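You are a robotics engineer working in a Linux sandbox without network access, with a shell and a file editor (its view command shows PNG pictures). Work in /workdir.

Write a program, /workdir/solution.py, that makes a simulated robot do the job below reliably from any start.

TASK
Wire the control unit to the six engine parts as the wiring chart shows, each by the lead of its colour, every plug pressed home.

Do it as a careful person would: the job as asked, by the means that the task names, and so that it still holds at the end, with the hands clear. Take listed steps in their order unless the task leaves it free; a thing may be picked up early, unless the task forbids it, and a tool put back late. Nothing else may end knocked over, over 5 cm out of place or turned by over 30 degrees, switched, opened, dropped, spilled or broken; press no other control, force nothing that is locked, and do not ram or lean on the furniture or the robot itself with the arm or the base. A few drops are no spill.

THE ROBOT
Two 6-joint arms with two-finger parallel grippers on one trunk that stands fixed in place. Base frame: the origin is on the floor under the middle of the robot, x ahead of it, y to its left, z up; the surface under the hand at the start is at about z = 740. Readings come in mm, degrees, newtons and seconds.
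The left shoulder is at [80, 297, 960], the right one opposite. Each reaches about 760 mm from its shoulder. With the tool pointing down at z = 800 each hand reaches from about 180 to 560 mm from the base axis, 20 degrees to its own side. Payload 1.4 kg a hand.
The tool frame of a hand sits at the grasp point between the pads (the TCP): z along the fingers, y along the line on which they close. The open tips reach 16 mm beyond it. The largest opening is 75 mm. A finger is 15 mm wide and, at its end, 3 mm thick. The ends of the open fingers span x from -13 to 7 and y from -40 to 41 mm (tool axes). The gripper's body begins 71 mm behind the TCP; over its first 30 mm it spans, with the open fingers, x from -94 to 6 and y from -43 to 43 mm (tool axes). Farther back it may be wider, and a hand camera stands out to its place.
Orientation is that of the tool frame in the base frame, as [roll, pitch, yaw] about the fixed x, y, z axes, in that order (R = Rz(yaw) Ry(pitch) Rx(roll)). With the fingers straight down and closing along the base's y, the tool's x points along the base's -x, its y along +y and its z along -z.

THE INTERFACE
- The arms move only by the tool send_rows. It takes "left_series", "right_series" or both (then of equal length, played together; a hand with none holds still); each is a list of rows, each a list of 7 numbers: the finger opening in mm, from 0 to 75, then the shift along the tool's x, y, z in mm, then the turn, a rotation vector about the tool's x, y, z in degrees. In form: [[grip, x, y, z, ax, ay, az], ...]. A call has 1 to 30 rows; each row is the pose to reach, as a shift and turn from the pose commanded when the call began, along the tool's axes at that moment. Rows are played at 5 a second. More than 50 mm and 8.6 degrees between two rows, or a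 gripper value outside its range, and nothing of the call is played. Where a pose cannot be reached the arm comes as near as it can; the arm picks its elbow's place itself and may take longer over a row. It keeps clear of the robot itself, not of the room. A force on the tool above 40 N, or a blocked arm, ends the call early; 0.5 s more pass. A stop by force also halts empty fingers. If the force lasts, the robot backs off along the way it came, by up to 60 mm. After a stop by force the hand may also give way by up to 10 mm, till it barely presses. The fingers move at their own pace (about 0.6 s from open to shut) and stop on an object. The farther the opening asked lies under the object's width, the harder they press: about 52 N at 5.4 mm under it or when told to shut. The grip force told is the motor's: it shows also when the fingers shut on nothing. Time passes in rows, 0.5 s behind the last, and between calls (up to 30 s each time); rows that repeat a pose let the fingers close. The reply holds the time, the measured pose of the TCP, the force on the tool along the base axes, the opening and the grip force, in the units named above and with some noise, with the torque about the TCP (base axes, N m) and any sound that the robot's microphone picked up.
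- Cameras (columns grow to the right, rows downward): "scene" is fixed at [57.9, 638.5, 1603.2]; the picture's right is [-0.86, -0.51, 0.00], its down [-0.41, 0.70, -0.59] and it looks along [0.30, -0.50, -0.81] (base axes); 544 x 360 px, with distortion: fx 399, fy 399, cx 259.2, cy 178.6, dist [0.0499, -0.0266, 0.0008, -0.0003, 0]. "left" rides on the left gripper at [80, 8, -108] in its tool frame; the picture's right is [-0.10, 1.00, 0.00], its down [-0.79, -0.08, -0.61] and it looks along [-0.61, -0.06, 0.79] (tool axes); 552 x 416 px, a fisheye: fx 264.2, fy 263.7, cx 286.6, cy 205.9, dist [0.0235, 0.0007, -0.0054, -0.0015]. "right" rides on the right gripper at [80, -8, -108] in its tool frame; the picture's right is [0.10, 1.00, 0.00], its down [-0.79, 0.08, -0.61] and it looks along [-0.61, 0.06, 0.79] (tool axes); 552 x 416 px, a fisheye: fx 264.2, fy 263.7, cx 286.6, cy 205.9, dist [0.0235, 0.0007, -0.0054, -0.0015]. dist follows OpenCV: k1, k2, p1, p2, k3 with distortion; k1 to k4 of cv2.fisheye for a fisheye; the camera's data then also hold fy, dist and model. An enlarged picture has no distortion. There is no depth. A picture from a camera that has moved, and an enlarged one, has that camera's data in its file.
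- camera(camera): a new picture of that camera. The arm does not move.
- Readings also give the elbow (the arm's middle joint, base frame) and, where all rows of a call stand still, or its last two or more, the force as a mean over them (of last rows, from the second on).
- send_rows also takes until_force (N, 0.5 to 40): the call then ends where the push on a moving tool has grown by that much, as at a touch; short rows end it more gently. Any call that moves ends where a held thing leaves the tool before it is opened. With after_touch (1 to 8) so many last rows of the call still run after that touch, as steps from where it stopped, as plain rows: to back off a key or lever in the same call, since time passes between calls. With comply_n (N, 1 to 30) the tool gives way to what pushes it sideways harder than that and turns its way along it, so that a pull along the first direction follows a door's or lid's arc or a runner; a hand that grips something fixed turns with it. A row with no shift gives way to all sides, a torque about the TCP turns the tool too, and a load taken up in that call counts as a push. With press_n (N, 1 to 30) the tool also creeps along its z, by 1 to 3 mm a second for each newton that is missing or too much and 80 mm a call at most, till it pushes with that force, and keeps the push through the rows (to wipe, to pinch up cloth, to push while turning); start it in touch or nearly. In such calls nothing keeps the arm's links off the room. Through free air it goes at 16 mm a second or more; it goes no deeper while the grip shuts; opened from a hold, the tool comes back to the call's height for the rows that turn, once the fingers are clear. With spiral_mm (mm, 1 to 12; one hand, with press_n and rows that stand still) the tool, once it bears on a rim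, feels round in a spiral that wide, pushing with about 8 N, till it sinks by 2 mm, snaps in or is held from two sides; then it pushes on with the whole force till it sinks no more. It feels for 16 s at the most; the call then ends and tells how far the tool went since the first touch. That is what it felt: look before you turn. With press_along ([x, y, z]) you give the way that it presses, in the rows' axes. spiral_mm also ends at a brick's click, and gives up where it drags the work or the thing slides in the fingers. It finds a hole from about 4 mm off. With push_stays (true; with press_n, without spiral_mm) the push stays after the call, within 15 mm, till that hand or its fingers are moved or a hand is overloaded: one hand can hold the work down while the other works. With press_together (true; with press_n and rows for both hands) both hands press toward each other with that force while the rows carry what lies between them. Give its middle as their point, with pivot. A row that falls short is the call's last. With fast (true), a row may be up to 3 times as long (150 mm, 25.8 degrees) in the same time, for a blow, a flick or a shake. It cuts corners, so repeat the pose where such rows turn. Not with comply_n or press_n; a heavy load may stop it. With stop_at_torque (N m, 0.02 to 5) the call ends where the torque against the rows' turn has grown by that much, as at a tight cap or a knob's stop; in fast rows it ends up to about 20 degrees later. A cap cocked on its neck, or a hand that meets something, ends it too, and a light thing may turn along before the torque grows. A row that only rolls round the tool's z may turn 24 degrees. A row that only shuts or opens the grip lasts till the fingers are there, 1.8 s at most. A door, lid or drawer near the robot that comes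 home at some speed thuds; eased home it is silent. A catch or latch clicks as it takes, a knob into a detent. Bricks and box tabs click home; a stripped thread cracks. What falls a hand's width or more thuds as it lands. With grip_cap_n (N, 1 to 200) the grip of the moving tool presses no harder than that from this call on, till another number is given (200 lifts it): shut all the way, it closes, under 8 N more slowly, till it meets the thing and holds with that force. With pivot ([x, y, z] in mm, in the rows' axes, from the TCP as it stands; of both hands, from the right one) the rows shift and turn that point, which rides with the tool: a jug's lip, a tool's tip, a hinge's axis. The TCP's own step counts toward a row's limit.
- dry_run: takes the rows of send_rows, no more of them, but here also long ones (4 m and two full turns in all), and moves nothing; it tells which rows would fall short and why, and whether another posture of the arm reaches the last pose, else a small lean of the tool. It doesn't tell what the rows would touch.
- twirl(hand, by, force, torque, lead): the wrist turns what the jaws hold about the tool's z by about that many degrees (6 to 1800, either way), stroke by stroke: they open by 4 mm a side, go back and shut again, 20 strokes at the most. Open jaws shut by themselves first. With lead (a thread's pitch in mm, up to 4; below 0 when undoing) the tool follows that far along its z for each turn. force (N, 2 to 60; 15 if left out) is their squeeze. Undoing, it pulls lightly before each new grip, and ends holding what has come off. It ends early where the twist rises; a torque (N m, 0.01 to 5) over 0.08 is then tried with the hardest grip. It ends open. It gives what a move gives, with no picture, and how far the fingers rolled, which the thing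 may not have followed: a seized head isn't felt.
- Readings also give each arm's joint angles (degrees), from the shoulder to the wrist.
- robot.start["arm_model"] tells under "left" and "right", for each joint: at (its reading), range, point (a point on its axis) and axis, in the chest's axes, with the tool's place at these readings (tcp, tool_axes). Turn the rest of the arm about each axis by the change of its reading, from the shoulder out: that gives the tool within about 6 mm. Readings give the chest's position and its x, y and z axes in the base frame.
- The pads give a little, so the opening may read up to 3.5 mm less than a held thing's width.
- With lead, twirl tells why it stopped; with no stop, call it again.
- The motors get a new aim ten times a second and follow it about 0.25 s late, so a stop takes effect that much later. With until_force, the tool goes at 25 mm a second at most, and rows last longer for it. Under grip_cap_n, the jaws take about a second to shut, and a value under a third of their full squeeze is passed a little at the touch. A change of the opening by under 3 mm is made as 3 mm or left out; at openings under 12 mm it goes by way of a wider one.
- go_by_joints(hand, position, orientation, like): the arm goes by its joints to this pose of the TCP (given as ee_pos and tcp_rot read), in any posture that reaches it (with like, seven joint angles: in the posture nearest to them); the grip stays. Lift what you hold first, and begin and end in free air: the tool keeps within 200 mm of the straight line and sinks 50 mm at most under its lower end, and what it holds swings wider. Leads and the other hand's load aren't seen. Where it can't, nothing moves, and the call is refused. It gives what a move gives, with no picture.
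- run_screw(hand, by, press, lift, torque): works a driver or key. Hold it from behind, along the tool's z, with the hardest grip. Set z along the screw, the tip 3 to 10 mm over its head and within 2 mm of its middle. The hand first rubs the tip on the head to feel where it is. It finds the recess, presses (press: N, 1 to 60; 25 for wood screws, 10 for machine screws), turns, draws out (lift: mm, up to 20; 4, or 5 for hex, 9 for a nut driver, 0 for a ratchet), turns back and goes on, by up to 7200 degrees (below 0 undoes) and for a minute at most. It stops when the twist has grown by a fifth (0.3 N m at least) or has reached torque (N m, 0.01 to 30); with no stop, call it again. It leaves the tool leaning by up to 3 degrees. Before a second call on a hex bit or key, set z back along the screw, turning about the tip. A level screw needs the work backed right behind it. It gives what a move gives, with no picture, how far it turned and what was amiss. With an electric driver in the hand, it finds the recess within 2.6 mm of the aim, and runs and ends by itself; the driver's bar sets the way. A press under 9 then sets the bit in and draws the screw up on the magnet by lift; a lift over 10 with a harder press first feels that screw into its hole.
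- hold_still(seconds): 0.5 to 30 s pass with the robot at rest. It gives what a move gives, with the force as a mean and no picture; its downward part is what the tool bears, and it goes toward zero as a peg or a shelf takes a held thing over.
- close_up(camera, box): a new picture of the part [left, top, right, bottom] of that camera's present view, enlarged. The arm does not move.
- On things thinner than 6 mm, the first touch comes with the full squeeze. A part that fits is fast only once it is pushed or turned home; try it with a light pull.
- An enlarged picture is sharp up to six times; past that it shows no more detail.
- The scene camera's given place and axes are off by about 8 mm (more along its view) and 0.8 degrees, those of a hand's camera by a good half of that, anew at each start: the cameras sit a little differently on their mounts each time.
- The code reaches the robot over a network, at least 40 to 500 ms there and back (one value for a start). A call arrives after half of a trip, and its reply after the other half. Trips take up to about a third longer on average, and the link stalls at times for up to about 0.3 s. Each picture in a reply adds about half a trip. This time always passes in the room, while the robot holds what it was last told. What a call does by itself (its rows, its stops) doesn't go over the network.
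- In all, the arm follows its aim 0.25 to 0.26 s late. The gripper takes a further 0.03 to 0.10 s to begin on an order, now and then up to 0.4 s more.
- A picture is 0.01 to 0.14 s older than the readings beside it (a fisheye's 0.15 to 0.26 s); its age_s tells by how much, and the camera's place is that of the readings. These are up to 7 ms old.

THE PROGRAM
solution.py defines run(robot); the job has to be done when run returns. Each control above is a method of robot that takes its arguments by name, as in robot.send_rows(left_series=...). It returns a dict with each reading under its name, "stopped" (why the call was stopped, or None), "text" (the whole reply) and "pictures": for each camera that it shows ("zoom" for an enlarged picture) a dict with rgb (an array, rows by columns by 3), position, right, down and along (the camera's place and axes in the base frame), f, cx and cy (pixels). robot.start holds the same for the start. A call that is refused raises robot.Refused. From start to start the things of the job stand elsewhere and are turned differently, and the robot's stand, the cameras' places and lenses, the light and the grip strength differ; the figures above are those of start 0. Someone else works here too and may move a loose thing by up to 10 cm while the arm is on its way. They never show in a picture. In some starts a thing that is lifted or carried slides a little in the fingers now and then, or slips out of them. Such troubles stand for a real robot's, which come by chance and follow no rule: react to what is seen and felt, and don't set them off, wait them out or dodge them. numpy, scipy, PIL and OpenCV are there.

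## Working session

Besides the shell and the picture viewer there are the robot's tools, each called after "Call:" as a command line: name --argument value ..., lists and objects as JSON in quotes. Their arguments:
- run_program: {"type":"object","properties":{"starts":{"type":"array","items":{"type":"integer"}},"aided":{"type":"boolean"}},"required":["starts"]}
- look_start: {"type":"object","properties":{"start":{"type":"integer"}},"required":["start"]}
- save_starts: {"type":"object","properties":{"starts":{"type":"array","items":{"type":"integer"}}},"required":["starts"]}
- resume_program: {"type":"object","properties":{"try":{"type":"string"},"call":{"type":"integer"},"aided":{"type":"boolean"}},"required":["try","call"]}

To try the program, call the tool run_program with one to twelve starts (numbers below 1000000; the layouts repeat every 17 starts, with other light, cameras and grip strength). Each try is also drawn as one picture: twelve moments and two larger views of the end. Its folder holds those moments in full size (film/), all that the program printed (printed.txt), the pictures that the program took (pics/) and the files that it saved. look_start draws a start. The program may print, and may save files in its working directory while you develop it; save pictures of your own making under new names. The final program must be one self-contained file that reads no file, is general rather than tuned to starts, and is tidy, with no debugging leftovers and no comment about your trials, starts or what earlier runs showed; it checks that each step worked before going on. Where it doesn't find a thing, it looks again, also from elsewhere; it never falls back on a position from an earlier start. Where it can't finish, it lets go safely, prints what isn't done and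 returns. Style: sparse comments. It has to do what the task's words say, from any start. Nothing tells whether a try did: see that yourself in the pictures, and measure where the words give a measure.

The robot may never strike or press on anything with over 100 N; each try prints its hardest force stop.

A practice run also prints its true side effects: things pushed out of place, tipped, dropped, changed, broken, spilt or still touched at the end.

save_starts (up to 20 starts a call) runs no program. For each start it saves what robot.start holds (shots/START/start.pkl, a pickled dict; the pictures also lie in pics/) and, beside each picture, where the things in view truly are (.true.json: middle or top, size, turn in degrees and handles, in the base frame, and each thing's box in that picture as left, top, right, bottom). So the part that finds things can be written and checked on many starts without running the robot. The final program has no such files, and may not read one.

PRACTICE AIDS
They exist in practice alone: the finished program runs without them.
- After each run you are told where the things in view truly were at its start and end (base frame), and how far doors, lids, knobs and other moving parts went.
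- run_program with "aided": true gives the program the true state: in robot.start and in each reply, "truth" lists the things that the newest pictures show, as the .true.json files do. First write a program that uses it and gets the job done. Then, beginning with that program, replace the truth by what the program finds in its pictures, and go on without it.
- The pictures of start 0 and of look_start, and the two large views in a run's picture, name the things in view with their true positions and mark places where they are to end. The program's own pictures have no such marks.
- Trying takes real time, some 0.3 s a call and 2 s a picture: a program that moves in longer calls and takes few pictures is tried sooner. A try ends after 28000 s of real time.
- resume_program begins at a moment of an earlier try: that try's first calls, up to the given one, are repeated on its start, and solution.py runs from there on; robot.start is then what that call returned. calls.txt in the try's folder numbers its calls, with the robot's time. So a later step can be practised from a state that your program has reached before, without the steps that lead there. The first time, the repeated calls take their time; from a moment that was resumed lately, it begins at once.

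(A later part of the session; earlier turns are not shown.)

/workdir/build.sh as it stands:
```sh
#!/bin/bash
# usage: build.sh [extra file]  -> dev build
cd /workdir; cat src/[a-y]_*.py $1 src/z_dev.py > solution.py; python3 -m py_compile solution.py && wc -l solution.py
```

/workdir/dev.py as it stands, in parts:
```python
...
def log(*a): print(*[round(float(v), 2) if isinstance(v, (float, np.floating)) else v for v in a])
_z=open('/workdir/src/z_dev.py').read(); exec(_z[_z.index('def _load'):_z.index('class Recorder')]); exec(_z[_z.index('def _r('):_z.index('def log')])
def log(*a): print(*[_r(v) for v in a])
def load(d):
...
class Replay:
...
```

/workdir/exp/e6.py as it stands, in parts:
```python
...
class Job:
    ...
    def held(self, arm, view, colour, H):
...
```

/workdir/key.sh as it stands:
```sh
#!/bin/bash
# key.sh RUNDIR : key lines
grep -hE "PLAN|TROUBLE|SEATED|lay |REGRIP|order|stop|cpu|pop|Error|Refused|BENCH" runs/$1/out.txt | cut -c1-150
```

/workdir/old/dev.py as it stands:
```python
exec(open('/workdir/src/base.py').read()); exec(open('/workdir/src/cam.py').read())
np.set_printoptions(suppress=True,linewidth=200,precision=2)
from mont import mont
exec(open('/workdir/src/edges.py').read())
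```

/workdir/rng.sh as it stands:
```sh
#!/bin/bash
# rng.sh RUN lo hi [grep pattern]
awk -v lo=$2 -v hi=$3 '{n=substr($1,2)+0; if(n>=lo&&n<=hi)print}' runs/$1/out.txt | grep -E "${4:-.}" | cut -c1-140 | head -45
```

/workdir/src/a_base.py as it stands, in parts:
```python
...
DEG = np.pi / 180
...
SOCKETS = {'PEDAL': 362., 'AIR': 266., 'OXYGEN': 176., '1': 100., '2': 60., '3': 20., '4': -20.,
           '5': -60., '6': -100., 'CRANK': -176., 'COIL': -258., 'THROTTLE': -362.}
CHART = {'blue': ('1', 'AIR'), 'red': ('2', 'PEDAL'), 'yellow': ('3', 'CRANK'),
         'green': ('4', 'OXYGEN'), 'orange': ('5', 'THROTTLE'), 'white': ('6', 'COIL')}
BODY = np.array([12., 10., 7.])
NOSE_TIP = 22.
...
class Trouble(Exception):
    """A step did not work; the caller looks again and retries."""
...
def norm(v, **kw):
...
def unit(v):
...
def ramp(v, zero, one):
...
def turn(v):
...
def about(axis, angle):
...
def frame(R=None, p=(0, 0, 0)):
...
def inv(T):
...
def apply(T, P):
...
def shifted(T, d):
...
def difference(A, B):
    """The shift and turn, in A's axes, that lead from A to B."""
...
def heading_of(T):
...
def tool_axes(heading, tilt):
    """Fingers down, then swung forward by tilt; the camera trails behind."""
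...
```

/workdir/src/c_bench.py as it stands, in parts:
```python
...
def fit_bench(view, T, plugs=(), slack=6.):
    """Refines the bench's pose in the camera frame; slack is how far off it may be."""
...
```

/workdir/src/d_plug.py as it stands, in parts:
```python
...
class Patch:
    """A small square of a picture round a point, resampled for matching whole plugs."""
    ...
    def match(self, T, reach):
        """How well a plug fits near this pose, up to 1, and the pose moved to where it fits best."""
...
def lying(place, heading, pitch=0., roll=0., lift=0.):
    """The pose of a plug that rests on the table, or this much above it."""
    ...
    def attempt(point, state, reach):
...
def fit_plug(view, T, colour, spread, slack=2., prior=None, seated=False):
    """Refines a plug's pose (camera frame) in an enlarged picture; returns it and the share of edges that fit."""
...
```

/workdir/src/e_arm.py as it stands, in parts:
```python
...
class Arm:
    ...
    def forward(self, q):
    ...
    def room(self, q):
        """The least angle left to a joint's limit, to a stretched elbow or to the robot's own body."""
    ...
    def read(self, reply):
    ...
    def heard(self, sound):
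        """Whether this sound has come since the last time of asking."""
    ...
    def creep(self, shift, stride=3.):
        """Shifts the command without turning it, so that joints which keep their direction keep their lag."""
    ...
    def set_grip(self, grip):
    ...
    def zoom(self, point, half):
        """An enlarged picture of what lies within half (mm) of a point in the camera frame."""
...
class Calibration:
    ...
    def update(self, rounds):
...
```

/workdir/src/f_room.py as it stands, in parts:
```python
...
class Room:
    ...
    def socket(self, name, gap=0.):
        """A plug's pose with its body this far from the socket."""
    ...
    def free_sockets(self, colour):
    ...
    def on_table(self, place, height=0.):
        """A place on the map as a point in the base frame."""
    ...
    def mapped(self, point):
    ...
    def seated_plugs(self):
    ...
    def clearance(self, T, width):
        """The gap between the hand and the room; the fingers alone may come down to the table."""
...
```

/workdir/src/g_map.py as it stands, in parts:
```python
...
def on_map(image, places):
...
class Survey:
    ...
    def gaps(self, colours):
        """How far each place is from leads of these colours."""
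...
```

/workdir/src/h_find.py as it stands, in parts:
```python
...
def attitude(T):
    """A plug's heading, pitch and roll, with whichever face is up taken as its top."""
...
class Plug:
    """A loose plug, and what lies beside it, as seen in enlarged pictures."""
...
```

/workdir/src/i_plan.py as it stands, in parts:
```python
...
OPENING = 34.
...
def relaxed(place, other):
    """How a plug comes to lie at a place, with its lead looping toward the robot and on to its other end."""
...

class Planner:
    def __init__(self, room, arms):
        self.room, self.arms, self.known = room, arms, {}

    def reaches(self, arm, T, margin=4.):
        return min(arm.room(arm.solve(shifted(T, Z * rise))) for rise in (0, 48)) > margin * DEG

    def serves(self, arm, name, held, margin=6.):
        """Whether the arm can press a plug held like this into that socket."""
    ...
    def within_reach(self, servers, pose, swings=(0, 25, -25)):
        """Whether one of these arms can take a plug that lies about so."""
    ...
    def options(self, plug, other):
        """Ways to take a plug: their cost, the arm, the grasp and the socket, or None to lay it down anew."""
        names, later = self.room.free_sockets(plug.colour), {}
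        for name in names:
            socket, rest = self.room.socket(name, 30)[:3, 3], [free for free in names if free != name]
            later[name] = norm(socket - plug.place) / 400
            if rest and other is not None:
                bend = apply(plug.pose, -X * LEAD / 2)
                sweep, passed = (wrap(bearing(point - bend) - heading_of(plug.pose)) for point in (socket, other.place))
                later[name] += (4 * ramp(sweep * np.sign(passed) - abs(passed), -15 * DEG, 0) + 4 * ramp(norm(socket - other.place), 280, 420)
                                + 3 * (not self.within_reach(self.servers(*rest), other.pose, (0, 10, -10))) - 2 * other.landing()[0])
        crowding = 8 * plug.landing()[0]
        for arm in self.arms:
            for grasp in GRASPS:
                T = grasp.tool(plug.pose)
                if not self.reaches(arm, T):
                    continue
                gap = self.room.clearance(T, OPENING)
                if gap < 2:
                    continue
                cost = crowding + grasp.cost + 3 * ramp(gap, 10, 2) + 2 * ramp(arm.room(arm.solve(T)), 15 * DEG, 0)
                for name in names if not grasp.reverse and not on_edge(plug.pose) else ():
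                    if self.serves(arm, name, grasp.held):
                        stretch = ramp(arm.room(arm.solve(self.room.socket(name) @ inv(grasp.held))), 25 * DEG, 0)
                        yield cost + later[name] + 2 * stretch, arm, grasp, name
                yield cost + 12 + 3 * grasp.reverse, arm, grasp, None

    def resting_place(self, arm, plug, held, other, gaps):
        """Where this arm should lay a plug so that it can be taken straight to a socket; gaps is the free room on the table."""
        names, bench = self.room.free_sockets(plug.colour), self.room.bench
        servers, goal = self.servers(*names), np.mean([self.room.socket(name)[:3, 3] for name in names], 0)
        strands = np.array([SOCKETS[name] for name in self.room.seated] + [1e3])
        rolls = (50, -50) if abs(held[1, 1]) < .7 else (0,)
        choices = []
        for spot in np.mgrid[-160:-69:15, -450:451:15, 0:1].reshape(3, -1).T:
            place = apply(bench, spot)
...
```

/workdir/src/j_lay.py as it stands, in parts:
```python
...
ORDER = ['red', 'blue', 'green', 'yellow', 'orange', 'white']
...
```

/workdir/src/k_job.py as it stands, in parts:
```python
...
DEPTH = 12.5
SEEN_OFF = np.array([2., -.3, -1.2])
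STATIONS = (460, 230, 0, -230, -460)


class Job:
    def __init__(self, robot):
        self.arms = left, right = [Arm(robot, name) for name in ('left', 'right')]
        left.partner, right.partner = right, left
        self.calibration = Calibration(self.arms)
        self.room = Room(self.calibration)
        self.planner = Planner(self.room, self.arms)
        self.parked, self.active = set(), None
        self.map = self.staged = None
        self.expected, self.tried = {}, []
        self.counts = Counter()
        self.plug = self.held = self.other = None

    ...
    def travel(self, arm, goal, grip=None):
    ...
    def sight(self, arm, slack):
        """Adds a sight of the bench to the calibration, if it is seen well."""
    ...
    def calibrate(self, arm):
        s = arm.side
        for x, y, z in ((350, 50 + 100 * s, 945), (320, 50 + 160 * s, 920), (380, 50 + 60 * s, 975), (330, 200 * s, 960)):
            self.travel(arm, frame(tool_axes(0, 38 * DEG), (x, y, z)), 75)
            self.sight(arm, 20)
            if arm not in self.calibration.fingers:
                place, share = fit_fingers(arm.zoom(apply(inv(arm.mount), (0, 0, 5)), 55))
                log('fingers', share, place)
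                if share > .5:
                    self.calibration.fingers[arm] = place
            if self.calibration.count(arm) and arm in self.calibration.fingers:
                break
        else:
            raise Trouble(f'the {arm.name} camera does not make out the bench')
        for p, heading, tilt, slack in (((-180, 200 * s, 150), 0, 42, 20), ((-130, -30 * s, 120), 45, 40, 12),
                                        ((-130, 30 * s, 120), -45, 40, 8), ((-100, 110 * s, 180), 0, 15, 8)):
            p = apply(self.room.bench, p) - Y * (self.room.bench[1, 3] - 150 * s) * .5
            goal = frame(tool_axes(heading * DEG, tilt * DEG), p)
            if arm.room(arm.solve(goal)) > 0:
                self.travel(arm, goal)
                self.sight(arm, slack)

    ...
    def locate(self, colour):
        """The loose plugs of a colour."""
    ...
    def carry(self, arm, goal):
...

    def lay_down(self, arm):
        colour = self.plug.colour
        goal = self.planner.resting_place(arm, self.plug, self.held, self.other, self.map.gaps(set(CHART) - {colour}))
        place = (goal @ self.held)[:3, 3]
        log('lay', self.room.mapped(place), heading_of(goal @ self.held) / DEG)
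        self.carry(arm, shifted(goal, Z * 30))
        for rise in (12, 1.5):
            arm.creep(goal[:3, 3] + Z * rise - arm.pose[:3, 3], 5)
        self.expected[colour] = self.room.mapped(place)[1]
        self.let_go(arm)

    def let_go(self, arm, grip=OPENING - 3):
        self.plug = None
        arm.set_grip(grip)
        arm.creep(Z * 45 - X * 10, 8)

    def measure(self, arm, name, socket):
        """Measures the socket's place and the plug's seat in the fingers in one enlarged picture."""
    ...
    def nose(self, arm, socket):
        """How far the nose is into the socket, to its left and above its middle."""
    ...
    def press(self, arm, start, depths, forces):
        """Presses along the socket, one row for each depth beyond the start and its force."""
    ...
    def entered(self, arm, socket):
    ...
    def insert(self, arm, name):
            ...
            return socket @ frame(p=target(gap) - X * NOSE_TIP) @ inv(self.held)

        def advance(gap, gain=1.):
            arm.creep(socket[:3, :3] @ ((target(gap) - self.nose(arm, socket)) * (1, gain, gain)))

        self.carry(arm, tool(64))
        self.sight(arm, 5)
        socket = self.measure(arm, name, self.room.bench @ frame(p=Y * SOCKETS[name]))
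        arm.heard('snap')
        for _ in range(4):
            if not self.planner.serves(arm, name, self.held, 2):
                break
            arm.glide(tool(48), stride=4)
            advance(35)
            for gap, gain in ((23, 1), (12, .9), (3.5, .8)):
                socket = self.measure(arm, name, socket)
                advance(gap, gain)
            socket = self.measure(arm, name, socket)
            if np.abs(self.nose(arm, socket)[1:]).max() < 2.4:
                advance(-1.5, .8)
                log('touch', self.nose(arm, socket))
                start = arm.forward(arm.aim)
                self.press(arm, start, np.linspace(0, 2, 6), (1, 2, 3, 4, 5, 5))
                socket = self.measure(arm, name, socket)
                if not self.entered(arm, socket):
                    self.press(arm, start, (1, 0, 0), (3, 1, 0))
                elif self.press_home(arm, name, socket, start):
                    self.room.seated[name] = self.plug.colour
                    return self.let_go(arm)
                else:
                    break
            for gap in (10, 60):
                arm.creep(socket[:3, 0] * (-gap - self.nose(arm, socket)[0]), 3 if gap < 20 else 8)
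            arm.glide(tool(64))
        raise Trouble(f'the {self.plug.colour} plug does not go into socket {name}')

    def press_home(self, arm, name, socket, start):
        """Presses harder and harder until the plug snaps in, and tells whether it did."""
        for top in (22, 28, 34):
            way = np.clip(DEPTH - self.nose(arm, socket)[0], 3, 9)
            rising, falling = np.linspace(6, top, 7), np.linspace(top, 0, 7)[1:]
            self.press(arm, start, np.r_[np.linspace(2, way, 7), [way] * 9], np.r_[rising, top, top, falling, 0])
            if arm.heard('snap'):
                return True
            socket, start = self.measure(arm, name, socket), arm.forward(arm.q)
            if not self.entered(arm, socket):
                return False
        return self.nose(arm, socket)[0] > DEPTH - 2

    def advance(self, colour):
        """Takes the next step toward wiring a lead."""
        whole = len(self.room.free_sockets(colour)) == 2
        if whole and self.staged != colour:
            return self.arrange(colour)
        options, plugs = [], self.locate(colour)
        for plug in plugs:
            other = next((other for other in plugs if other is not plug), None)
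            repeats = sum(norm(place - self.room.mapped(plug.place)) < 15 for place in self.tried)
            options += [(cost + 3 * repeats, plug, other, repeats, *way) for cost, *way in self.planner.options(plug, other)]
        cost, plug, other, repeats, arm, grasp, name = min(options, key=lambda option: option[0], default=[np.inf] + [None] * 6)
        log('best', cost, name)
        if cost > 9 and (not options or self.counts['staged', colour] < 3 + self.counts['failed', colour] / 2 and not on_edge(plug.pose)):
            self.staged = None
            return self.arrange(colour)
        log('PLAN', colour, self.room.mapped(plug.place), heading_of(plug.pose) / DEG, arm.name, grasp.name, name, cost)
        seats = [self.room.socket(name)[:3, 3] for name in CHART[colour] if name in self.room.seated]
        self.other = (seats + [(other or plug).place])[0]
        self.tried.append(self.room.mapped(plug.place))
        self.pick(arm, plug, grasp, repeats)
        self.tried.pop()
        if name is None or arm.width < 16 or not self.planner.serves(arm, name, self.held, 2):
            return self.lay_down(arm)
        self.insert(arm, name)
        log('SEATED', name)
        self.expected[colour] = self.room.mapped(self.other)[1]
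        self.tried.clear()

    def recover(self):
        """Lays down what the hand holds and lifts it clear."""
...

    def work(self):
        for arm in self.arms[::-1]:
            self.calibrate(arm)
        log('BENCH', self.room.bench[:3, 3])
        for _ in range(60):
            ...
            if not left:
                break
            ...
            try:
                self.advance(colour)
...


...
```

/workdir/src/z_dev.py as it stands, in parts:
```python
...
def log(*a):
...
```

View /workdir/v/m.png

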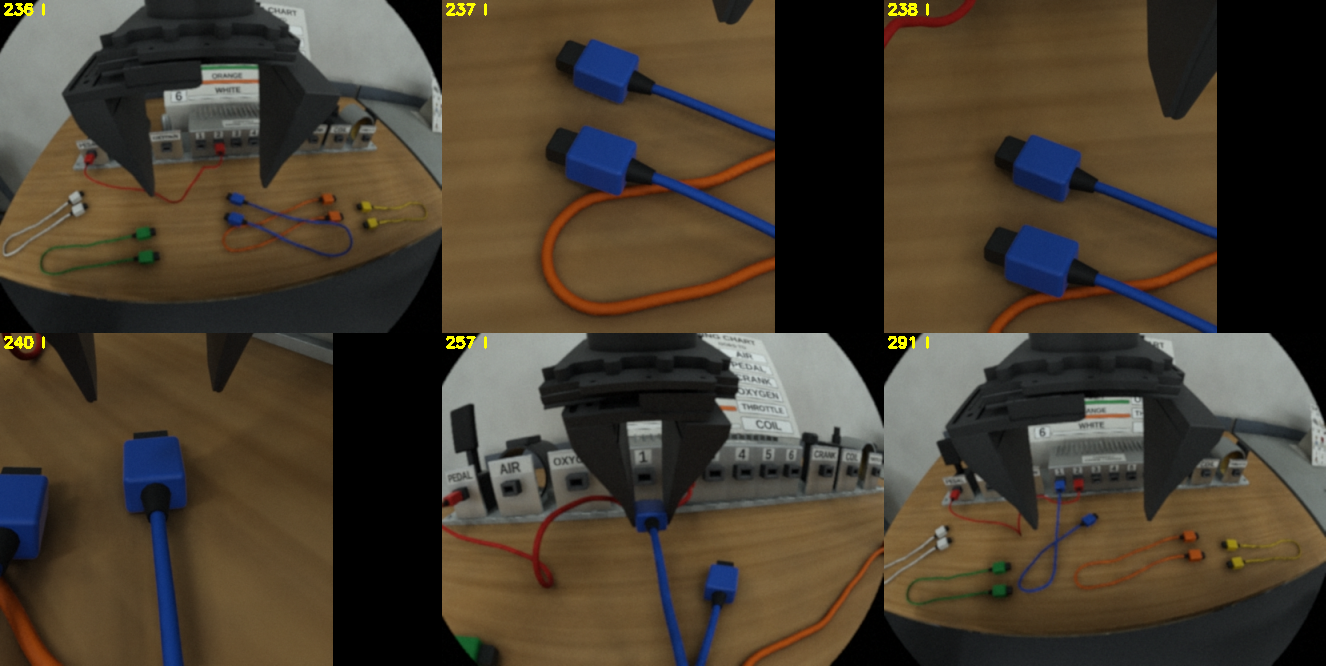

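```bash
cd /workdir && mkdir -p old/src023 && cp src/*.py old/src023/ && python3 - <<'E'
import re
p='src/i_plan.py'; s=open(p).read()
a=s.index('    def resting_place(')
s=s[:a]+'''    def resting_place(self, arm, plug, held, other, gaps, earlier):
        """Where this arm should lay a plug so that it can be taken straight to a socket.

        gaps is the free room on the table and earlier the places where the plug lay badly before.
        A plug held by its flat faces is leant over to fall flat, to either side in turn."""
        names, bench = self.room.free_sockets(plug.colour), self.room.bench
        servers, goal = self.servers(*names), np.mean([self.room.socket(name)[:3, 3] for name in names], 0)
        strands = np.array([SOCKETS[name] for name in self.room.seated] + [1e3])
        leans = np.array([64, 56, 48]) * (-1) ** len(earlier) if abs(held[1, 1]) < .7 else [0]
        choices = []
        for spot in np.mgrid[-175:-69:15, -450:451:15, 0:1].reshape(3, -1).T:
            place = apply(bench, spot)
            pose = relaxed(place, other)
            free = np.mean([on_map(gaps, self.room.mapped(apply(pose, X * x))) for x in (-15, 0, 12)])
            cost = (4 * ramp(free, 36, 10) + 3 * ramp(np.abs(strands - spot[1]).min(), 50, 20) + abs(spot[0] + 90) / 60
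                    + norm(place - goal) / 400 + 20 * ramp(norm(place - other), 300, 420) + 2 * ramp(norm(place - other), 70, 30)
                    + sum(ramp(norm(spot[:2] - before), 90, 20) for before in earlier[:-1]))
            choices += [(cost + abs(swing) / 15 - abs(lean) / 12, pose, swing, lean) for swing in (0, 25, -25, 50, -50, 80, -80) for lean in leans]
        fallback = None
        for _, pose, swing, lean in sorted(choices, key=lambda choice: choice[0]):
            heading = heading_of(pose) + swing * DEG
            for pitch in (0, 12 * DEG):
                laid = lying(pose[:3, 3], heading, pitch, (lean + 90 * bool(lean)) * DEG, 5 * bool(lean))
                T = max((laid @ frame(about(0, flip)) @ inv(held) for flip in (0, np.pi)), key=lambda T: -T[2, 2])
                if all(self.reaches(arm, end) and self.room.clearance(end, OPENING) > 6 for end in (T, shifted(T, sideways(T, held) * bool(lean)))):
                    fallback = T if fallback is None else fallback
                    if self.within_reach(servers, lying(pose[:3, 3], heading_of(pose) + swing * DEG / 2)):
                        return T
                    break
        if fallback is None:
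            raise Trouble(f'no place to lay the {plug.colour} plug')
        return fallback


'''
s=s.replace('''class Planner:''','''def sideways(T, held):
    """The level shift that draws a leaning hand out from under its plug."""
    across = unit(np.cross(Z, (T @ held)[:3, 0]))
    return -36 * across * np.sign(across @ T[:3, 2])


class Planner:''')
open(p,'w').write(s)
p='src/k_job.py'; s=open(p).read()
a=s.index('    def lay_down('); b=s.index('    def let_go(')
s=s[:a]+'''    def lay_down(self, arm):
        colour, earlier = self.plug.colour, self.laid.setdefault(self.plug.colour, [])
        goal = self.planner.resting_place(arm, self.plug, self.held, self.other, self.map.gaps(set(CHART) - {colour}), earlier)
        earlier.append(self.room.mapped((goal @ self.held)[:3, 3]))
        log('lay', earlier[-1], np.array(attitude(goal @ self.held)) / DEG, arm.width)
        self.carry(arm, shifted(goal, Z * 30))
        for rise in (12, 1.5):
            arm.creep(goal[:3, 3] + Z * rise - arm.pose[:3, 3], 5)
        self.expected[colour] = earlier[-1][1]
        if arm.width < 16:
            self.plug = None
            arm.set_grip(22)
            arm.creep(sideways(goal, self.held), 4)
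        self.let_go(arm)

'''+s[b:]
s=s.replace("self.expected, self.tried = {}, []","self.expected, self.laid, self.tried = {}, {}, []")
open(p,'w').write(s)
E
cat > x3.py <<'E'

_adv = Job.advance
def advance(self, colour):
    if len(_REC.calls) > len(_REC.past) + 75: raise SystemError('enough')
    _adv(self, colour)
Job.advance = advance
E
./build.sh x3.py; echo "023_start2 716" > resume.txt; sed -n '714,718p' runs/023_start2/calls.txt | cut -c1-80; sed -n '386,392p' runs/023_start5/calls.txt | cut -c1-80
```

```text
1929 solution.py
714 1390.0 s send_rows
715 1392.1 s send_rows
716 1392.4 s close_up
717 1394.8 s send_rows
718 1396.6 s send_rows
386 635.0 s send_rows
387 636.1 s send_rows
388 637.8 s send_rows
389 639.7 s send_rows
390 640.0 s close_up
391 642.1 s send_rows
392 643.8 s send_rows
```

Call:
resume_program --try "023_start2" --call 716

```text
start 2: the program ran to its end; ended at 1393 s after 0 calls; force stops 0; side effects: ec orange lead a is still touched; picture: runs/024_start2/film.png
truly, at the start (base frame, mm): blue lead middle [473.0, -142.0, 772.0]; blue plug middle [431.0, -33.0, 747.0], turned 13.0 degrees; blue plug middle [475.0, -21.0, 747.0], turned 14.0 degrees; red lead middle [400.0, 77.0, 743.0]; red plug middle [325.0, 183.0, 747.0], turned 25.0 degrees; red plug middle [367.0, 203.0, 747.0], turned 25.0 degrees; yellow lead middle [369.0, -155.0, 743.0]; yellow plug middle [326.0, -32.0, 747.0], turned 9.0 degrees; yellow plug middle [372.0, -25.0, 747.0], turned 9.0 degrees; green lead middle [294.0, 451.0, 743.0]; green plug middle [255.0, 327.0, 747.0], turned 173.0 degrees; green plug middle [301.0, 321.0, 747.0], turned 173.0 degrees; orange lead middle [219.0, 244.0, 743.0]; orange plug middle [230.0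, 114.0, 747.0], turned -165.0 degrees; orange plug middle [274.0, 126.0, 747.0], turned -165.0 degrees; white lead middle [463.0, 422.0, 743.0]
truly, at the end (base frame, mm): blue lead middle [406.0, 343.0, 785.0]; blue plug middle [479.0, 406.0, 788.0], turned -90.0 degrees; blue plug middle [479.0, 240.0, 788.0], turned -90.0 degrees; red lead middle [410.0, 355.0, 767.0]; red plug middle [479.0, 200.0, 788.0], turned -91.0 degrees; red plug middle [479.0, 502.0, 788.0], turned -89.0 degrees; yellow lead middle [363.0, 66.0, 760.0]; yellow plug middle [479.0, 160.0, 788.0], turned -90.0 degrees; yellow plug middle [479.0, -36.0, 788.0], turned -90.0 degrees; green lead middle [380.0, 221.0, 763.0]; green plug middle [479.0, 316.0, 787.0], turned -90.0 degrees; green plug middle [479.0, 120.0, 787.0], turned -90.0 degrees; orange lead middle [363.0, -29.0, 774.0]; orange plug middle [395.0, -206.0, 776.0], turned -148.0 degrees; orange plug middle [478.0, 79.0, 789.0], turned -87.0 degrees; white lead middle [307.0, 632.0, 745.0]
amera=self.name)['pictures'][self.name], self)
                ~~~~~~~~~^^^^^^^^^^^^^^^^^^^^^^^^^^^^
  File "solution.py", line 712, in call
    reply = getattr(self.robot, control)(**arguments)
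  File "solution.py", line 1897, in call
    assert c[0] == name, f'replay differs at {len(s.calls)}: {name} for {c[0]}'
           ^^^^^^^^^^^^
AssertionError: replay differs at 333: camera for send_rows
```

```bash
cd /workdir && cat > src/z_dev.py <<'E'

# ---- development wrapper
import pickle, traceback, glob, os, copy, time as _time
_OUT = None
def _r(v):
    if isinstance(v, (float, np.floating)): return round(float(v), 2)
    if isinstance(v, (list, tuple)): return '(' + ' '.join(str(_r(x)) for x in v) + ')'
    return v
def log(*a):
    if _OUT is not None:
        with np.printoptions(suppress=True, precision=2, linewidth=200):
            print(f'[{len(_REC.calls)}]', *[_r(v) for v in a], file=_OUT, flush=True)

def _strip(r):
    r = dict(r)
    r['pictures'] = {k: {a: b for a, b in p.items() if a != 'rgb'} for k, p in r.get('pictures', {}).items()}
    return r

def _load(d):
    start, calls = pickle.load(open(d + '/log.pkl', 'rb'))
    fs = sorted((f for f in glob.glob(d + '/pics/*.png') if '/000_' not in f), key=lambda f: int(f.split('/')[-1].split('_')[0]))
    todo = [p for c in calls if c[0] in ('camera', 'close_up') for p in c[2].get('pictures', {}).values() if 'file' not in p]
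    for p, f in zip(todo, fs[len(fs) - len(todo):]): p['file'] = f
    return start, calls

_ARM = 'errors aim way grip synced q width force readings sounds'.split()
def _dump(job):
    c = job.calibration; n = job.arms.index
    return copy.deepcopy(dict(arms=[{k: getattr(a, k) for k in _ARM} for a in job.arms], sights=[(n(s[0]), *s[1:]) for s in c.sights],
        fingers={n(a): v for a, v in c.fingers.items()}, bench=c.bench, seated=job.room.seated, parked=[n(a) for a in job.parked], active=n(job.active),
        job={k: getattr(job, k) for k in 'staged expected laid tried counts'.split() if hasattr(job, k)}))
def _restore(job, s):
    A = job.arms; c = job.calibration
    for a, d in zip(A, s['arms']): a.__dict__.update(d)
    c.sights = [(A[x[0]], *x[1:]) for x in s['sights']]; c.fingers = {A[k]: v for k, v in s['fingers'].items()}; c.bench = s['bench']
    job.room.seated = s['seated']; job.parked = {A[k] for k in s['parked']}; job.active = A[s['active']]; job.__dict__.update(s['job'])

class Recorder:
    def __init__(s, robot, start, past):
        s.robot, s.start, s.Refused, s.calls, s.past = robot, start, robot.Refused, list(past), past
    def __getattr__(s, name):
        def call(**kw):
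            try:
                r = getattr(s.robot, name)(**kw)
            except s.Refused as e:
                s.calls.append((name, kw, {'refused': str(e)})); raise
            s.calls.append((name, kw, _strip(r)))
            return r
        return call

_STATES = {}
_advance = Job.advance
def _adv(self, colour):
    _STATES[len(_REC.calls)] = _dump(self); log('STEP', colour)
    return _advance(self, colour)
Job.advance = _adv

_run = run
def run(robot):
    global _OUT, _REC
    start, past = robot.start, []
    if robot.start['time_s'] > 0:
        for line in open('/workdir/resume.txt'):
            d, n = line.split()
            start, past = _load('/workdir/runs/' + d); past = past[:int(n)]
            last = [c[2]['time_s'] for c in past if 'time_s' in c[2]][-1]
            if abs(last - robot.start['time_s']) < .2: break
        else: raise SystemError('no such state')
        state = pickle.load(open('/workdir/runs/' + d + '/states.pkl', 'rb'))[int(n)]
        Job.prepare = lambda job: _restore(job, state)
    _OUT = open('out.txt', 'w'); _REC = Recorder(robot, start, past)
    t = _time.process_time()
    try:
        _run(_REC)
    except Exception:
        print(traceback.format_exc()[-400:]); traceback.print_exc(file=_OUT)
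    finally:
        log('cpu', _time.process_time() - t)
        pickle.dump((start, _REC.calls), open('log.pkl', 'wb')); pickle.dump(_STATES, open('states.pkl', 'wb')); _OUT.close()
E
cat > mkstates.py <<'E'
import dev,sys,glob,pickle,copy
from dev import *
g=dev.__dict__
for f in sorted(glob.glob('old/src023/[a-y]_*.py')): exec(compile(open(f).read(),f,'exec'),g)
z=open('src/z_dev.py').read(); g['copy']=copy; exec(z[z.index('_ARM ='):z.index('class Recorder')],g)
g['log']=lambda *a:None
d,stop=sys.argv[1],int(sys.argv[2]); rb=Replay(d,stop); S={}
adv=g['Job'].advance
def a(self,c): S[rb.i]=g['_dump'](self); adv(self,c)
g['Job'].advance=a
try: g['run'](rb)
except Replay.End as e: print('end',e)
print(list(S)); pickle.dump(S,open(f'runs/{d}/states.pkl','wb'))
E
(python3 mkstates.py 023_start2 730 & python3 mkstates.py 023_start5 380; wait)
```

```text
end 380 send_rows
[26, 57, 88, 131, 165, 202, 233, 289, 374]
end 730 send_rows
[26, 57, 92, 133, 169, 201, 237, 282, 307, 333, 369, 399, 442, 489, 519, 558, 595, 627, 667, 700, 724]
```

```bash
cd /workdir && python3 - <<'E'
p='src/k_job.py'; s=open(p).read()
a=s.index("            socket = self.measure(arm, name, socket)\n            if np.abs(self.nose"); b=s.index("            for gap in (10, 60):")
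s=s[:a]+'''            socket = self.measure(arm, name, socket)
            if np.abs(self.nose(arm, socket)[1:]).max() < 3:
                advance(-1.5, .8)
                log('touch', self.nose(arm, socket))
                socket, start = self.feel_in(arm, name, socket)
                if self.entered(arm, socket):
                    if not self.press_home(arm, name, socket, start):
                        break
                    self.room.seated[name] = self.plug.colour
                    return self.let_go(arm)
                self.press(arm, start, (1, 0, 0), (3, 1, 0))
'''+s[b:]
a=s.index("    def press_home("); b=s.index("    def advance(self, colour)")
s=s[:a]+'''    def feel_in(self, arm, name, socket):
        """Presses lightly, and slides a nose that bears on the rim toward the opening."""
        start = arm.forward(arm.aim)
        self.press(arm, start, np.linspace(0, 2, 6), (1, 2, 3, 4, 5, 5))
        socket = self.measure(arm, name, socket)
        for _ in range(3):
            miss = self.nose(arm, socket) * (0, 1, 1)
            if self.entered(arm, socket) or norm(miss) > 5:
                break
            start = shifted(start, -socket[:3, :3] @ miss)
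            self.press(arm, start, (1, 0, 0, 1, 2, 2), (2, 0, 0, 3, 5, 5))
            socket = self.measure(arm, name, socket)
        return socket, start

    def press_home(self, arm, name, socket, start):
        """Presses harder and harder until the plug snaps in, and tells whether it did."""
        arm.heard('snap')
        for top in (22, 28, 34, 38):
            way = np.clip(DEPTH - self.nose(arm, socket)[0], 3, 9)
            rising, falling = np.linspace(6, top, 7), np.linspace(top, 0, 7)[1:]
            self.press(arm, start, np.r_[np.linspace(2, way, 7), [way] * 9], np.r_[rising, top, top, falling, 0])
            if arm.heard('snap'):
                return True
            socket, start = self.measure(arm, name, socket), arm.forward(arm.q)
            if not self.entered(arm, socket):
                break
        return False

    # ---- checking

    def protrusion(self, name):
        """How far the right plug stands out of a socket, or None if it is not seen there."""
        arm = min(self.arms, key=lambda arm: abs(self.room.socket(name)[1, 3] - arm.base[1]) - 200 * (arm is self.active))
        for x, y, tilt in ((-160, 0, 25), (-130, 40, 20), (-190, -40, 35)):
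            self.travel(arm, frame(tool_axes(0, tilt * DEG), self.room.on_table((x, SOCKETS[name] + y), 190)), 75)
            back = inv(arm.pose @ arm.mount)
            view = arm.zoom(apply(back @ self.room.socket(name), X * 10), 55)
            plug = frame(p=(-BODY[0], SOCKETS[name], 0))
            T, _, sure = fit_bench(view, back @ self.room.bench, self.room.seated_plugs() + [plug], 6)
            score, pose = Patch(view, (T @ plug)[:3, 3], COLOURS[name]).match(T @ plug, 12)
            fit, share = fit_plug(view, pose, COLOURS[name], [8, .3, .3, .03, .03, .03], prior=T @ plug, seated=True)
            log('audit', name, sure, score, share, difference(T @ plug, fit) / (1, 1, 1, DEG, DEG, DEG))
            if score > .2 and share > .35:
                return -difference(T @ plug, fit)[0]
        return None

    def press_again(self, name, gap):
        """Takes hold of a plug that sticks in its socket and presses it home."""
        arm, grasp = self.planner.servers(name)[0]
        self.travel(arm, self.room.socket(name, gap) @ inv(grasp.held) @ frame(p=-50 * Z), OPENING)
        self.sight(arm, 5)
        goal = self.room.socket(name, gap) @ inv(grasp.held)
        for back in (28, 14, 5, 0):
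            arm.creep(apply(goal, -back * Z) - arm.pose[:3, 3], 4)
        arm.set_grip(0)
        self.plug, self.held, self.other = Plug(COLOURS[name], goal[:3, 3]), grasp.held, goal[:3, 3]
        socket = self.measure(arm, name, self.room.bench @ frame(p=Y * SOCKETS[name]))
        if not self.press_home(arm, name, socket, arm.forward(arm.q)) and gap > 1.5:
            raise Trouble(f'the {COLOURS[name]} plug does not go home in socket {name}')
        self.room.seated[name] = COLOURS[name]
        self.let_go(arm)

    def audit(self, names):
        """Looks whether plugs are home in these sockets, and sees to those that stand out."""
        for name in names:
            gap = self.protrusion(name)
            if gap is None or gap > 3 or name not in self.room.seated:
                log('TROUBLE audit', name, gap)
                self.room.seated.pop(name, None)
                if gap is not None:
                    self.press_again(name, max(gap, 0))

    # ---- the whole

'''+s[b:]
s=s.replace('''        options, plugs = [], self.locate(colour)
''','''        options, plugs = [], self.locate(colour)
        if len(plugs) < len(self.room.free_sockets(colour)) and self.counts['pressed', colour]:
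            self.counts['pressed', colour] = 0
            return self.audit(CHART[colour])
''')
s=s.replace('''        self.insert(arm, name)
''','''        self.counts['pressed', colour] += 1
        self.insert(arm, name)
''')
s=s.replace("        self.tried.clear()\n","        self.tried.clear()\n        self.laid.clear()\n")
s=s.replace("        arm.heard('snap')\n        for _ in range(4):","        for _ in range(4):")
a=s.index("    def work(self):")
s=s[:a]+'''    def attempt(self, step, *arguments):
        """Takes a step and tells whether it worked; if not, the hand is freed for another try."""
        try:
            step(*arguments)
            return True
        except Trouble as trouble:
            log('TROUBLE', trouble)
            print(f'Trying again: {trouble}.')
        for _ in range(2):
            try:
                self.recover()
                break
            except Trouble as trouble:
                log('TROUBLE in recover', trouble)
                self.plug = None
        return False

    def prepare(self):
        for arm in self.arms[::-1]:
            if not any(self.attempt(self.calibrate, arm) for _ in range(3)):
                raise Trouble(f'the {arm.name} camera does not make out the bench')
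        log('BENCH', self.room.bench[:3, 3])

    def wire(self):
        checked = False
        for _ in range(STEPS):
            left = [colour for colour in ORDER if self.room.free_sockets(colour)]
            if any([arm.heard('pop') for arm in self.arms]) or not left:
                if checked:
                    return
                checked = self.attempt(self.audit, sorted(self.room.seated, key=SOCKETS.get)) and len(self.room.seated) == len(SOCKETS)
                continue
            colour = min(left, key=lambda colour: self.counts['steps', colour] // 16)
            self.counts['steps', colour] += 1
            self.counts['failed', colour] += not self.attempt(self.advance, colour)

    def finish(self):
        for arm in self.arms:
            any(self.attempt(self.park, arm) for _ in range(3))
        missing = [f'{COLOURS[name]} plug in socket {name}' for name in SOCKETS if name not in self.room.seated]
        print('Not done: ' + ', '.join(missing) + '.' if missing else 'All twelve plugs are home.')


def run(robot):
    job = Job(robot)
    try:
        job.prepare()
        job.wire()
    except Trouble as trouble:
        print(f'Giving up: {trouble}.')
    job.finish()
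'''
s=s.replace("STATIONS = (460, 230, 0, -230, -460)","STATIONS = (460, 230, 0, -230, -460)\nSTEPS = 64")
s=s.replace("self.parked, self.active = set(), None","self.parked, self.active = set(), right")
s=s.replace('''        else:
            raise Trouble(f'the {arm.name} camera does not make out the bench')
        for p, heading''','''        else:
            raise Trouble(f'the {arm.name} camera has no good view of the bench')
        for p, heading''')
open(p,'w').write(s)
p='src/a_base.py'; s=open(p).read()
s=s.replace("BODY = np.array","COLOURS = {name: colour for colour, names in CHART.items() for name in names}\nBODY = np.array",1)
open(p,'w').write(s)
p='src/i_plan.py'; s=open(p).read()
s=s.replace('''                later[name] += (4 * ramp(sweep''','''                crossed = (passed > 0) == (SOCKETS[name] > SOCKETS[rest[0]])
                later[name] += (1.5 * crossed + 5 * ramp(sweep''')
open(p,'w').write(s)
E
./build.sh; printf "023_start2 724\n023_start5 374\n" > resume.txt
```

```text
2029 solution.py
```

Call:
resume_program --try "023_start2" --call 724

```text
start 2: the program ran to its end; ended at 2750 s after 884 calls; force stops 0; side effects: none; picture: runs/025_start2/film.png
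truly, at the start (base frame, mm): blue lead middle [473.0, -142.0, 772.0]; blue plug middle [431.0, -33.0, 747.0], turned 13.0 degrees; blue plug middle [475.0, -21.0, 747.0], turned 14.0 degrees; red lead middle [400.0, 77.0, 743.0]; red plug middle [325.0, 183.0, 747.0], turned 25.0 degrees; red plug middle [367.0, 203.0, 747.0], turned 25.0 degrees; yellow lead middle [369.0, -155.0, 743.0]; yellow plug middle [326.0, -32.0, 747.0], turned 9.0 degrees; yellow plug middle [372.0, -25.0, 747.0], turned 9.0 degrees; green lead middle [294.0, 451.0, 743.0]; green plug middle [255.0, 327.0, 747.0], turned 173.0 degrees; green plug middle [301.0, 321.0, 747.0], turned 173.0 degrees; orange lead middle [219.0, 244.0, 743.0]; orange plug middle [230.0, 114.0, 747.0], turned -165.0 degrees; orange plug middle [274.0, 126.0, 747.0], turned -165.0 degrees; white lead middle [463.0, 422.0, 743.0]
truly, at the end (base frame, mm): blue lead middle [406.0, 341.0, 782.0]; blue plug middle [479.0, 406.0, 788.0], turned -90.0 degrees; blue plug middle [479.0, 240.0, 788.0], turned -90.0 degrees; red lead middle [410.0, 355.0, 766.0]; red plug middle [479.0, 200.0, 788.0], turned -91.0 degrees; red plug middle [479.0, 502.0, 788.0], turned -89.0 degrees; yellow lead middle [365.0, 73.0, 760.0]; yellow plug middle [479.0, 160.0, 788.0], turned -90.0 degrees; yellow plug middle [476.0, -35.0, 789.0], turned -92.0 degrees; green lead middle [380.0, 222.0, 763.0]; green plug middle [479.0, 316.0, 787.0], turned -90.0 degrees; green plug middle [479.0, 120.0, 787.0], turned -90.0 degrees; orange lead middle [400.0, -71.0, 778.0]; orange plug middle [479.0, -222.0, 788.0], turned 89.0 degrees; orange plug middle [478.0, 79.0, 788.0], turned -85.0 degrees; white lead middle [360.0, -48.0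, 764.0]
m cannot reach that far.
Trying again: the right arm cannot reach that far.
Trying again: the right arm cannot reach that far.
Trying again: the right arm cannot reach that far.
Trying again: the right arm cannot reach that far.
Trying again: the right arm cannot reach that far.
Trying again: the right arm cannot reach that far.
Trying again: the right arm cannot reach that far.
Trying again: the right arm cannot reach that far.
Trying again: the right arm cannot reach that far.
Trying again: the right arm cannot reach that far.
Trying again: the right arm cannot reach that far.
Trying again: the right arm cannot reach that far.
Trying again: the right arm cannot reach that far.
Trying again: the right arm cannot reach that far.
Trying again: the right arm cannot reach that far.
Trying again: the right arm cannot reach that far.
Trying again: the right arm cannot reach that far.
Trying again: the right arm cannot reach that far.
Trying again: the right arm cannot reach that far.
Trying again: the right arm cannot reach that far.
Trying again: the right arm cannot reach that far.
Trying again: the right arm cannot reach that far.
Trying again: the right arm cannot reach that far.
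Trying again: the right arm cannot reach that far.
Trying again: the right arm cannot reach that far.
Trying again: the right arm cannot reach that far.
Trying again: the right arm cannot reach that far.
Trying again: the right arm cannot reach that far.
Trying again: the right arm cannot reach that far.
Trying again: the right arm cannot reach that far.
Trying again: the right arm cannot reach that far.
Trying again: the right arm cannot reach that far.
Trying again: the right arm cannot reach that far.
Trying again: the right arm cannot reach that far.
Trying again: the right arm cannot reach that far.
Trying again: the right arm cannot reach that far.
Trying again: the right arm cannot reach that far.
Trying again: the right arm cannot reach that far.
Trying again: the right arm cannot reach that far.
Trying again: the right arm cannot reach that far.
Trying again: the right arm cannot reach that far.
Trying again: the right arm cannot reach that far.
Trying again: the right arm cannot reach that far.
Trying again: the right arm cannot reach that far.
Trying again: the right arm cannot reach that far.
Trying again: the right arm cannot reach that far.
Trying again: the right arm cannot reach that far.
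Trying again: the right arm cannot reach that far.
All twelve plugs are home.
```

```bash
cd /workdir; ./key.sh 025_start2 | head -30; grep audit runs/025_start2/out.txt | head -14;  python3 ins.py 025
```

```text
[727] PLAN orange [-102.34 -357.67] -72.08 right (31 False 0) THROTTLE 0.18
[737] lay [ -85. -225.] [  1.67  12.   -26.  ] 13.0
[752] PLAN orange [ -87.02 -261.15] -38.65 right (31 False 0) THROTTLE 0.29
[783] SEATED THROTTLE
[794] PLAN stage white white left [-238.52  568.1 ] ([-250.  -50.] -60.0 225.0 0.0 2.62)
[836] PLAN white [-130.43 -236.99] -55.35 right (31 False 0) COIL 1.69
[868] SEATED COIL
[871] PLAN white [ -62.76 -150.24] 18.27 left (31 False -20) 6 5.75
[882] TROUBLE the white plug is not held squarely
[888] PLAN white [ -67.34 -147.35] 29.21 left (31 False -10) 6 6.57
[902] TROUBLE the white plug is not held squarely
[919] PLAN stage white white left [-123.79 -199.15] ([-220. -125.] 40.0 100.0 0.5 1.92)
[939] PLAN white [-171.08  -56.39] 64.79 right (31 False 0) 6 2.46
[972] SEATED 6
[984] TROUBLE the right arm cannot reach that far
[994] TROUBLE the right arm cannot reach that far
[1004] TROUBLE the right arm cannot reach that far
[1016] TROUBLE the right arm cannot reach that far
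[1026] TROUBLE the right arm cannot reach that far
[1036] TROUBLE the right arm cannot reach that far
[1046] TROUBLE the right arm cannot reach that far
[1058] TROUBLE the right arm cannot reach that far
[1068] TROUBLE the right arm cannot reach that far
[1078] TROUBLE the right arm cannot reach that far
[1090] TROUBLE the right arm cannot reach that far
[1102] TROUBLE the right arm cannot reach that far
[1112] TROUBLE the right arm cannot reach that far
[1122] TROUBLE the right arm cannot reach that far
[1132] TROUBLE the right arm cannot reach that far
[1144] TROUBLE the right arm cannot reach that far
[974] audit THROTTLE 0.84 0.66 0.73 [ 0.83  0.    0.01  0.77 -0.76 -0.68]
[976] audit COIL 0.91 0.7 0.85 [ 0.76 -0.19  0.02  0.11 -0.6  -0.35]
[978] audit CRANK 0.88 0.65 0.31 [-0.47  0.25  0.    0.97  0.26  0.53]
[980] audit CRANK 0.88 0.72 0.72 [ 0.77  0.61 -0.06  0.18 -0.1  -1.15]
[982] audit 6 0.92 0.68 0.85 [ 0.99 -0.34 -0.01 -0.33 -0.4  -0.49]
[984] audit 5 0.78 0.6 0.18 [ 0.24 -0.08 -0.01 -0.25  0.2  -0.1 ]
[986] audit THROTTLE 0.87 0.68 0.72 [ 0.89 -0.03  0.02  0.44 -0.77 -0.72]
[988] audit COIL 0.92 0.7 0.87 [ 0.76 -0.22  0.02  0.19 -0.59 -0.41]
[990] audit CRANK 0.89 0.64 0.63 [-0.67  0.75  0.08  0.35 -0.32 -2.1 ]
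[992] audit 6 0.91 0.67 0.86 [ 0.96 -0.27  0.01 -0.22 -0.37 -0.55]
[994] audit 5 0.82 0.61 0.21 [ 0.36 -0.13 -0.01 -0.32 -0.05 -0.33]
[996] audit THROTTLE 0.83 0.65 0.72 [ 0.85 -0.03  0.01  0.7  -0.78 -0.73]
[998] audit COIL 0.91 0.7 0.87 [ 0.74 -0.24  0.02  0.13 -0.6  -0.47]
[1000] audit CRANK 0.89 0.64 0.39 [-0.38  0.35  0.01  0.04  0.53 -0.69]
2 [778] orange r THROTTLE (-3.9 1.4 -0.4) ang 0 -1 -0 t (1.4 0.2 -0.7) P5 (5.4 -0.2 0.1) P22s SEATED
2 [863] white r COIL (-3.3 2.0 -0.4) ang 0 0 0 t (2.4 0.5 0.6) P5 (5.5 0.5 -0.0) P22s SEATED
2 [967] white r 6 (-2.3 2.1 -0.2) ang 0 0 1 t (1.1 -0.1 -0.3) P5 (5.4 0.1 -0.1) P22s SEATED
```

```bash
cd /workdir && grep -h HEARD runs/025_start2/out.txt runs/023*/out.txt | cut -d' ' -f2- | sort | uniq -c;  grep HEARD runs/025_start2/out.txt; ./rng.sh 025_start2 794 940 "lag|pinch|down|grip|TROUBLE|PLAN|inspect"; python3 pics.py 025_start2 3 .9 974 978 980 982 984 1600
```

```text
     39 HEARD snap
[781] HEARD snap
[866] HEARD snap
[970] HEARD snap
[794] PLAN stage white white left [-238.52  568.1 ] ([-250.  -50.] -60.0 225.0 0.0 2.62)
[801] pinch 2.8 [-1.47  3.5   5.8 ]
[821] inspect white 0.69 0.98 [354.7  -94.22 748.57] [-55.35  -0.2   -1.01]
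[822] inspect white 0.25 0.24 [417.52 -37.94 746.96] [-64.05   0.42  -0.01]
[836] inspect white 0.54 0.89 [412.45 -39.27 751.21] [-49.84  21.67   3.11]
[836] PLAN white [-130.43 -236.99] -55.35 right (31 False 0) COIL 1.69
[838] inspect white 0.63 0.83 [356.06 -97.04 748.16] [-55.09   0.08  -1.39]
[841] inspect white 0.69 0.79 [356.29 -97.31 747.93] [-55.34  -0.03  -1.43]
[843] down 0.0 0 0.0 [-0.09 -0.83  1.22] [-1.8 -1.1  3.9]
[844] grip 19.0
[871] inspect white 0.25 0.73 [422.27  -7.4  752.35] [18.27 20.63  4.62]
[871] PLAN white [ -62.76 -150.24] 18.27 left (31 False -20) 6 5.75
[874] inspect white 0.3 0.82 [422.93 -12.06 750.95] [17.73 20.41  4.74]
[877] inspect white 0.33 0.82 [421.76 -13.13 750.67] [17.6  20.09  4.64]
[881] down 0.25 -10 0.0 [-4.66 -5.65  1.53] [ 3.9 -0.6  4.2]
[882] grip 0.0
[882] TROUBLE the white plug is not held squarely
[888] inspect white 0.48 0.76 [417.69  -4.53 751.2 ] [29.21 13.49  0.82]
[888] PLAN white [ -67.34 -147.35] 29.21 left (31 False -10) 6 6.57
[891] inspect white 0.46 0.8 [418.44  -7.99 749.93] [29.3  12.68  0.25]
[894] inspect white 0.3 0.76 [417.87  -8.78 749.61] [28.87 12.58  0.34]
[901] down 0.26 -24 4 [-4.02 -0.88 -1.73] [-3.8  1.5  2. ]
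[902] grip 0.0
[902] TROUBLE the white plug is not held squarely
[908] inspect white 0.6 0.86 [435.3  -13.12 751.43] [23.62 11.76 -1.25]
[919] PLAN stage white white left [-123.79 -199.15] ([-220. -125.] 40.0 100.0 0.5 1.92)
[927] pinch 2.5 [ 4.97 -6.03  4.96]
[939] inspect white 0.63 0.98 [313.78  86.25 749.12] [64.79  2.94  0.89]
[939] PLAN white [-171.08  -56.39] 64.79 right (31 False 0) 6 2.46
```

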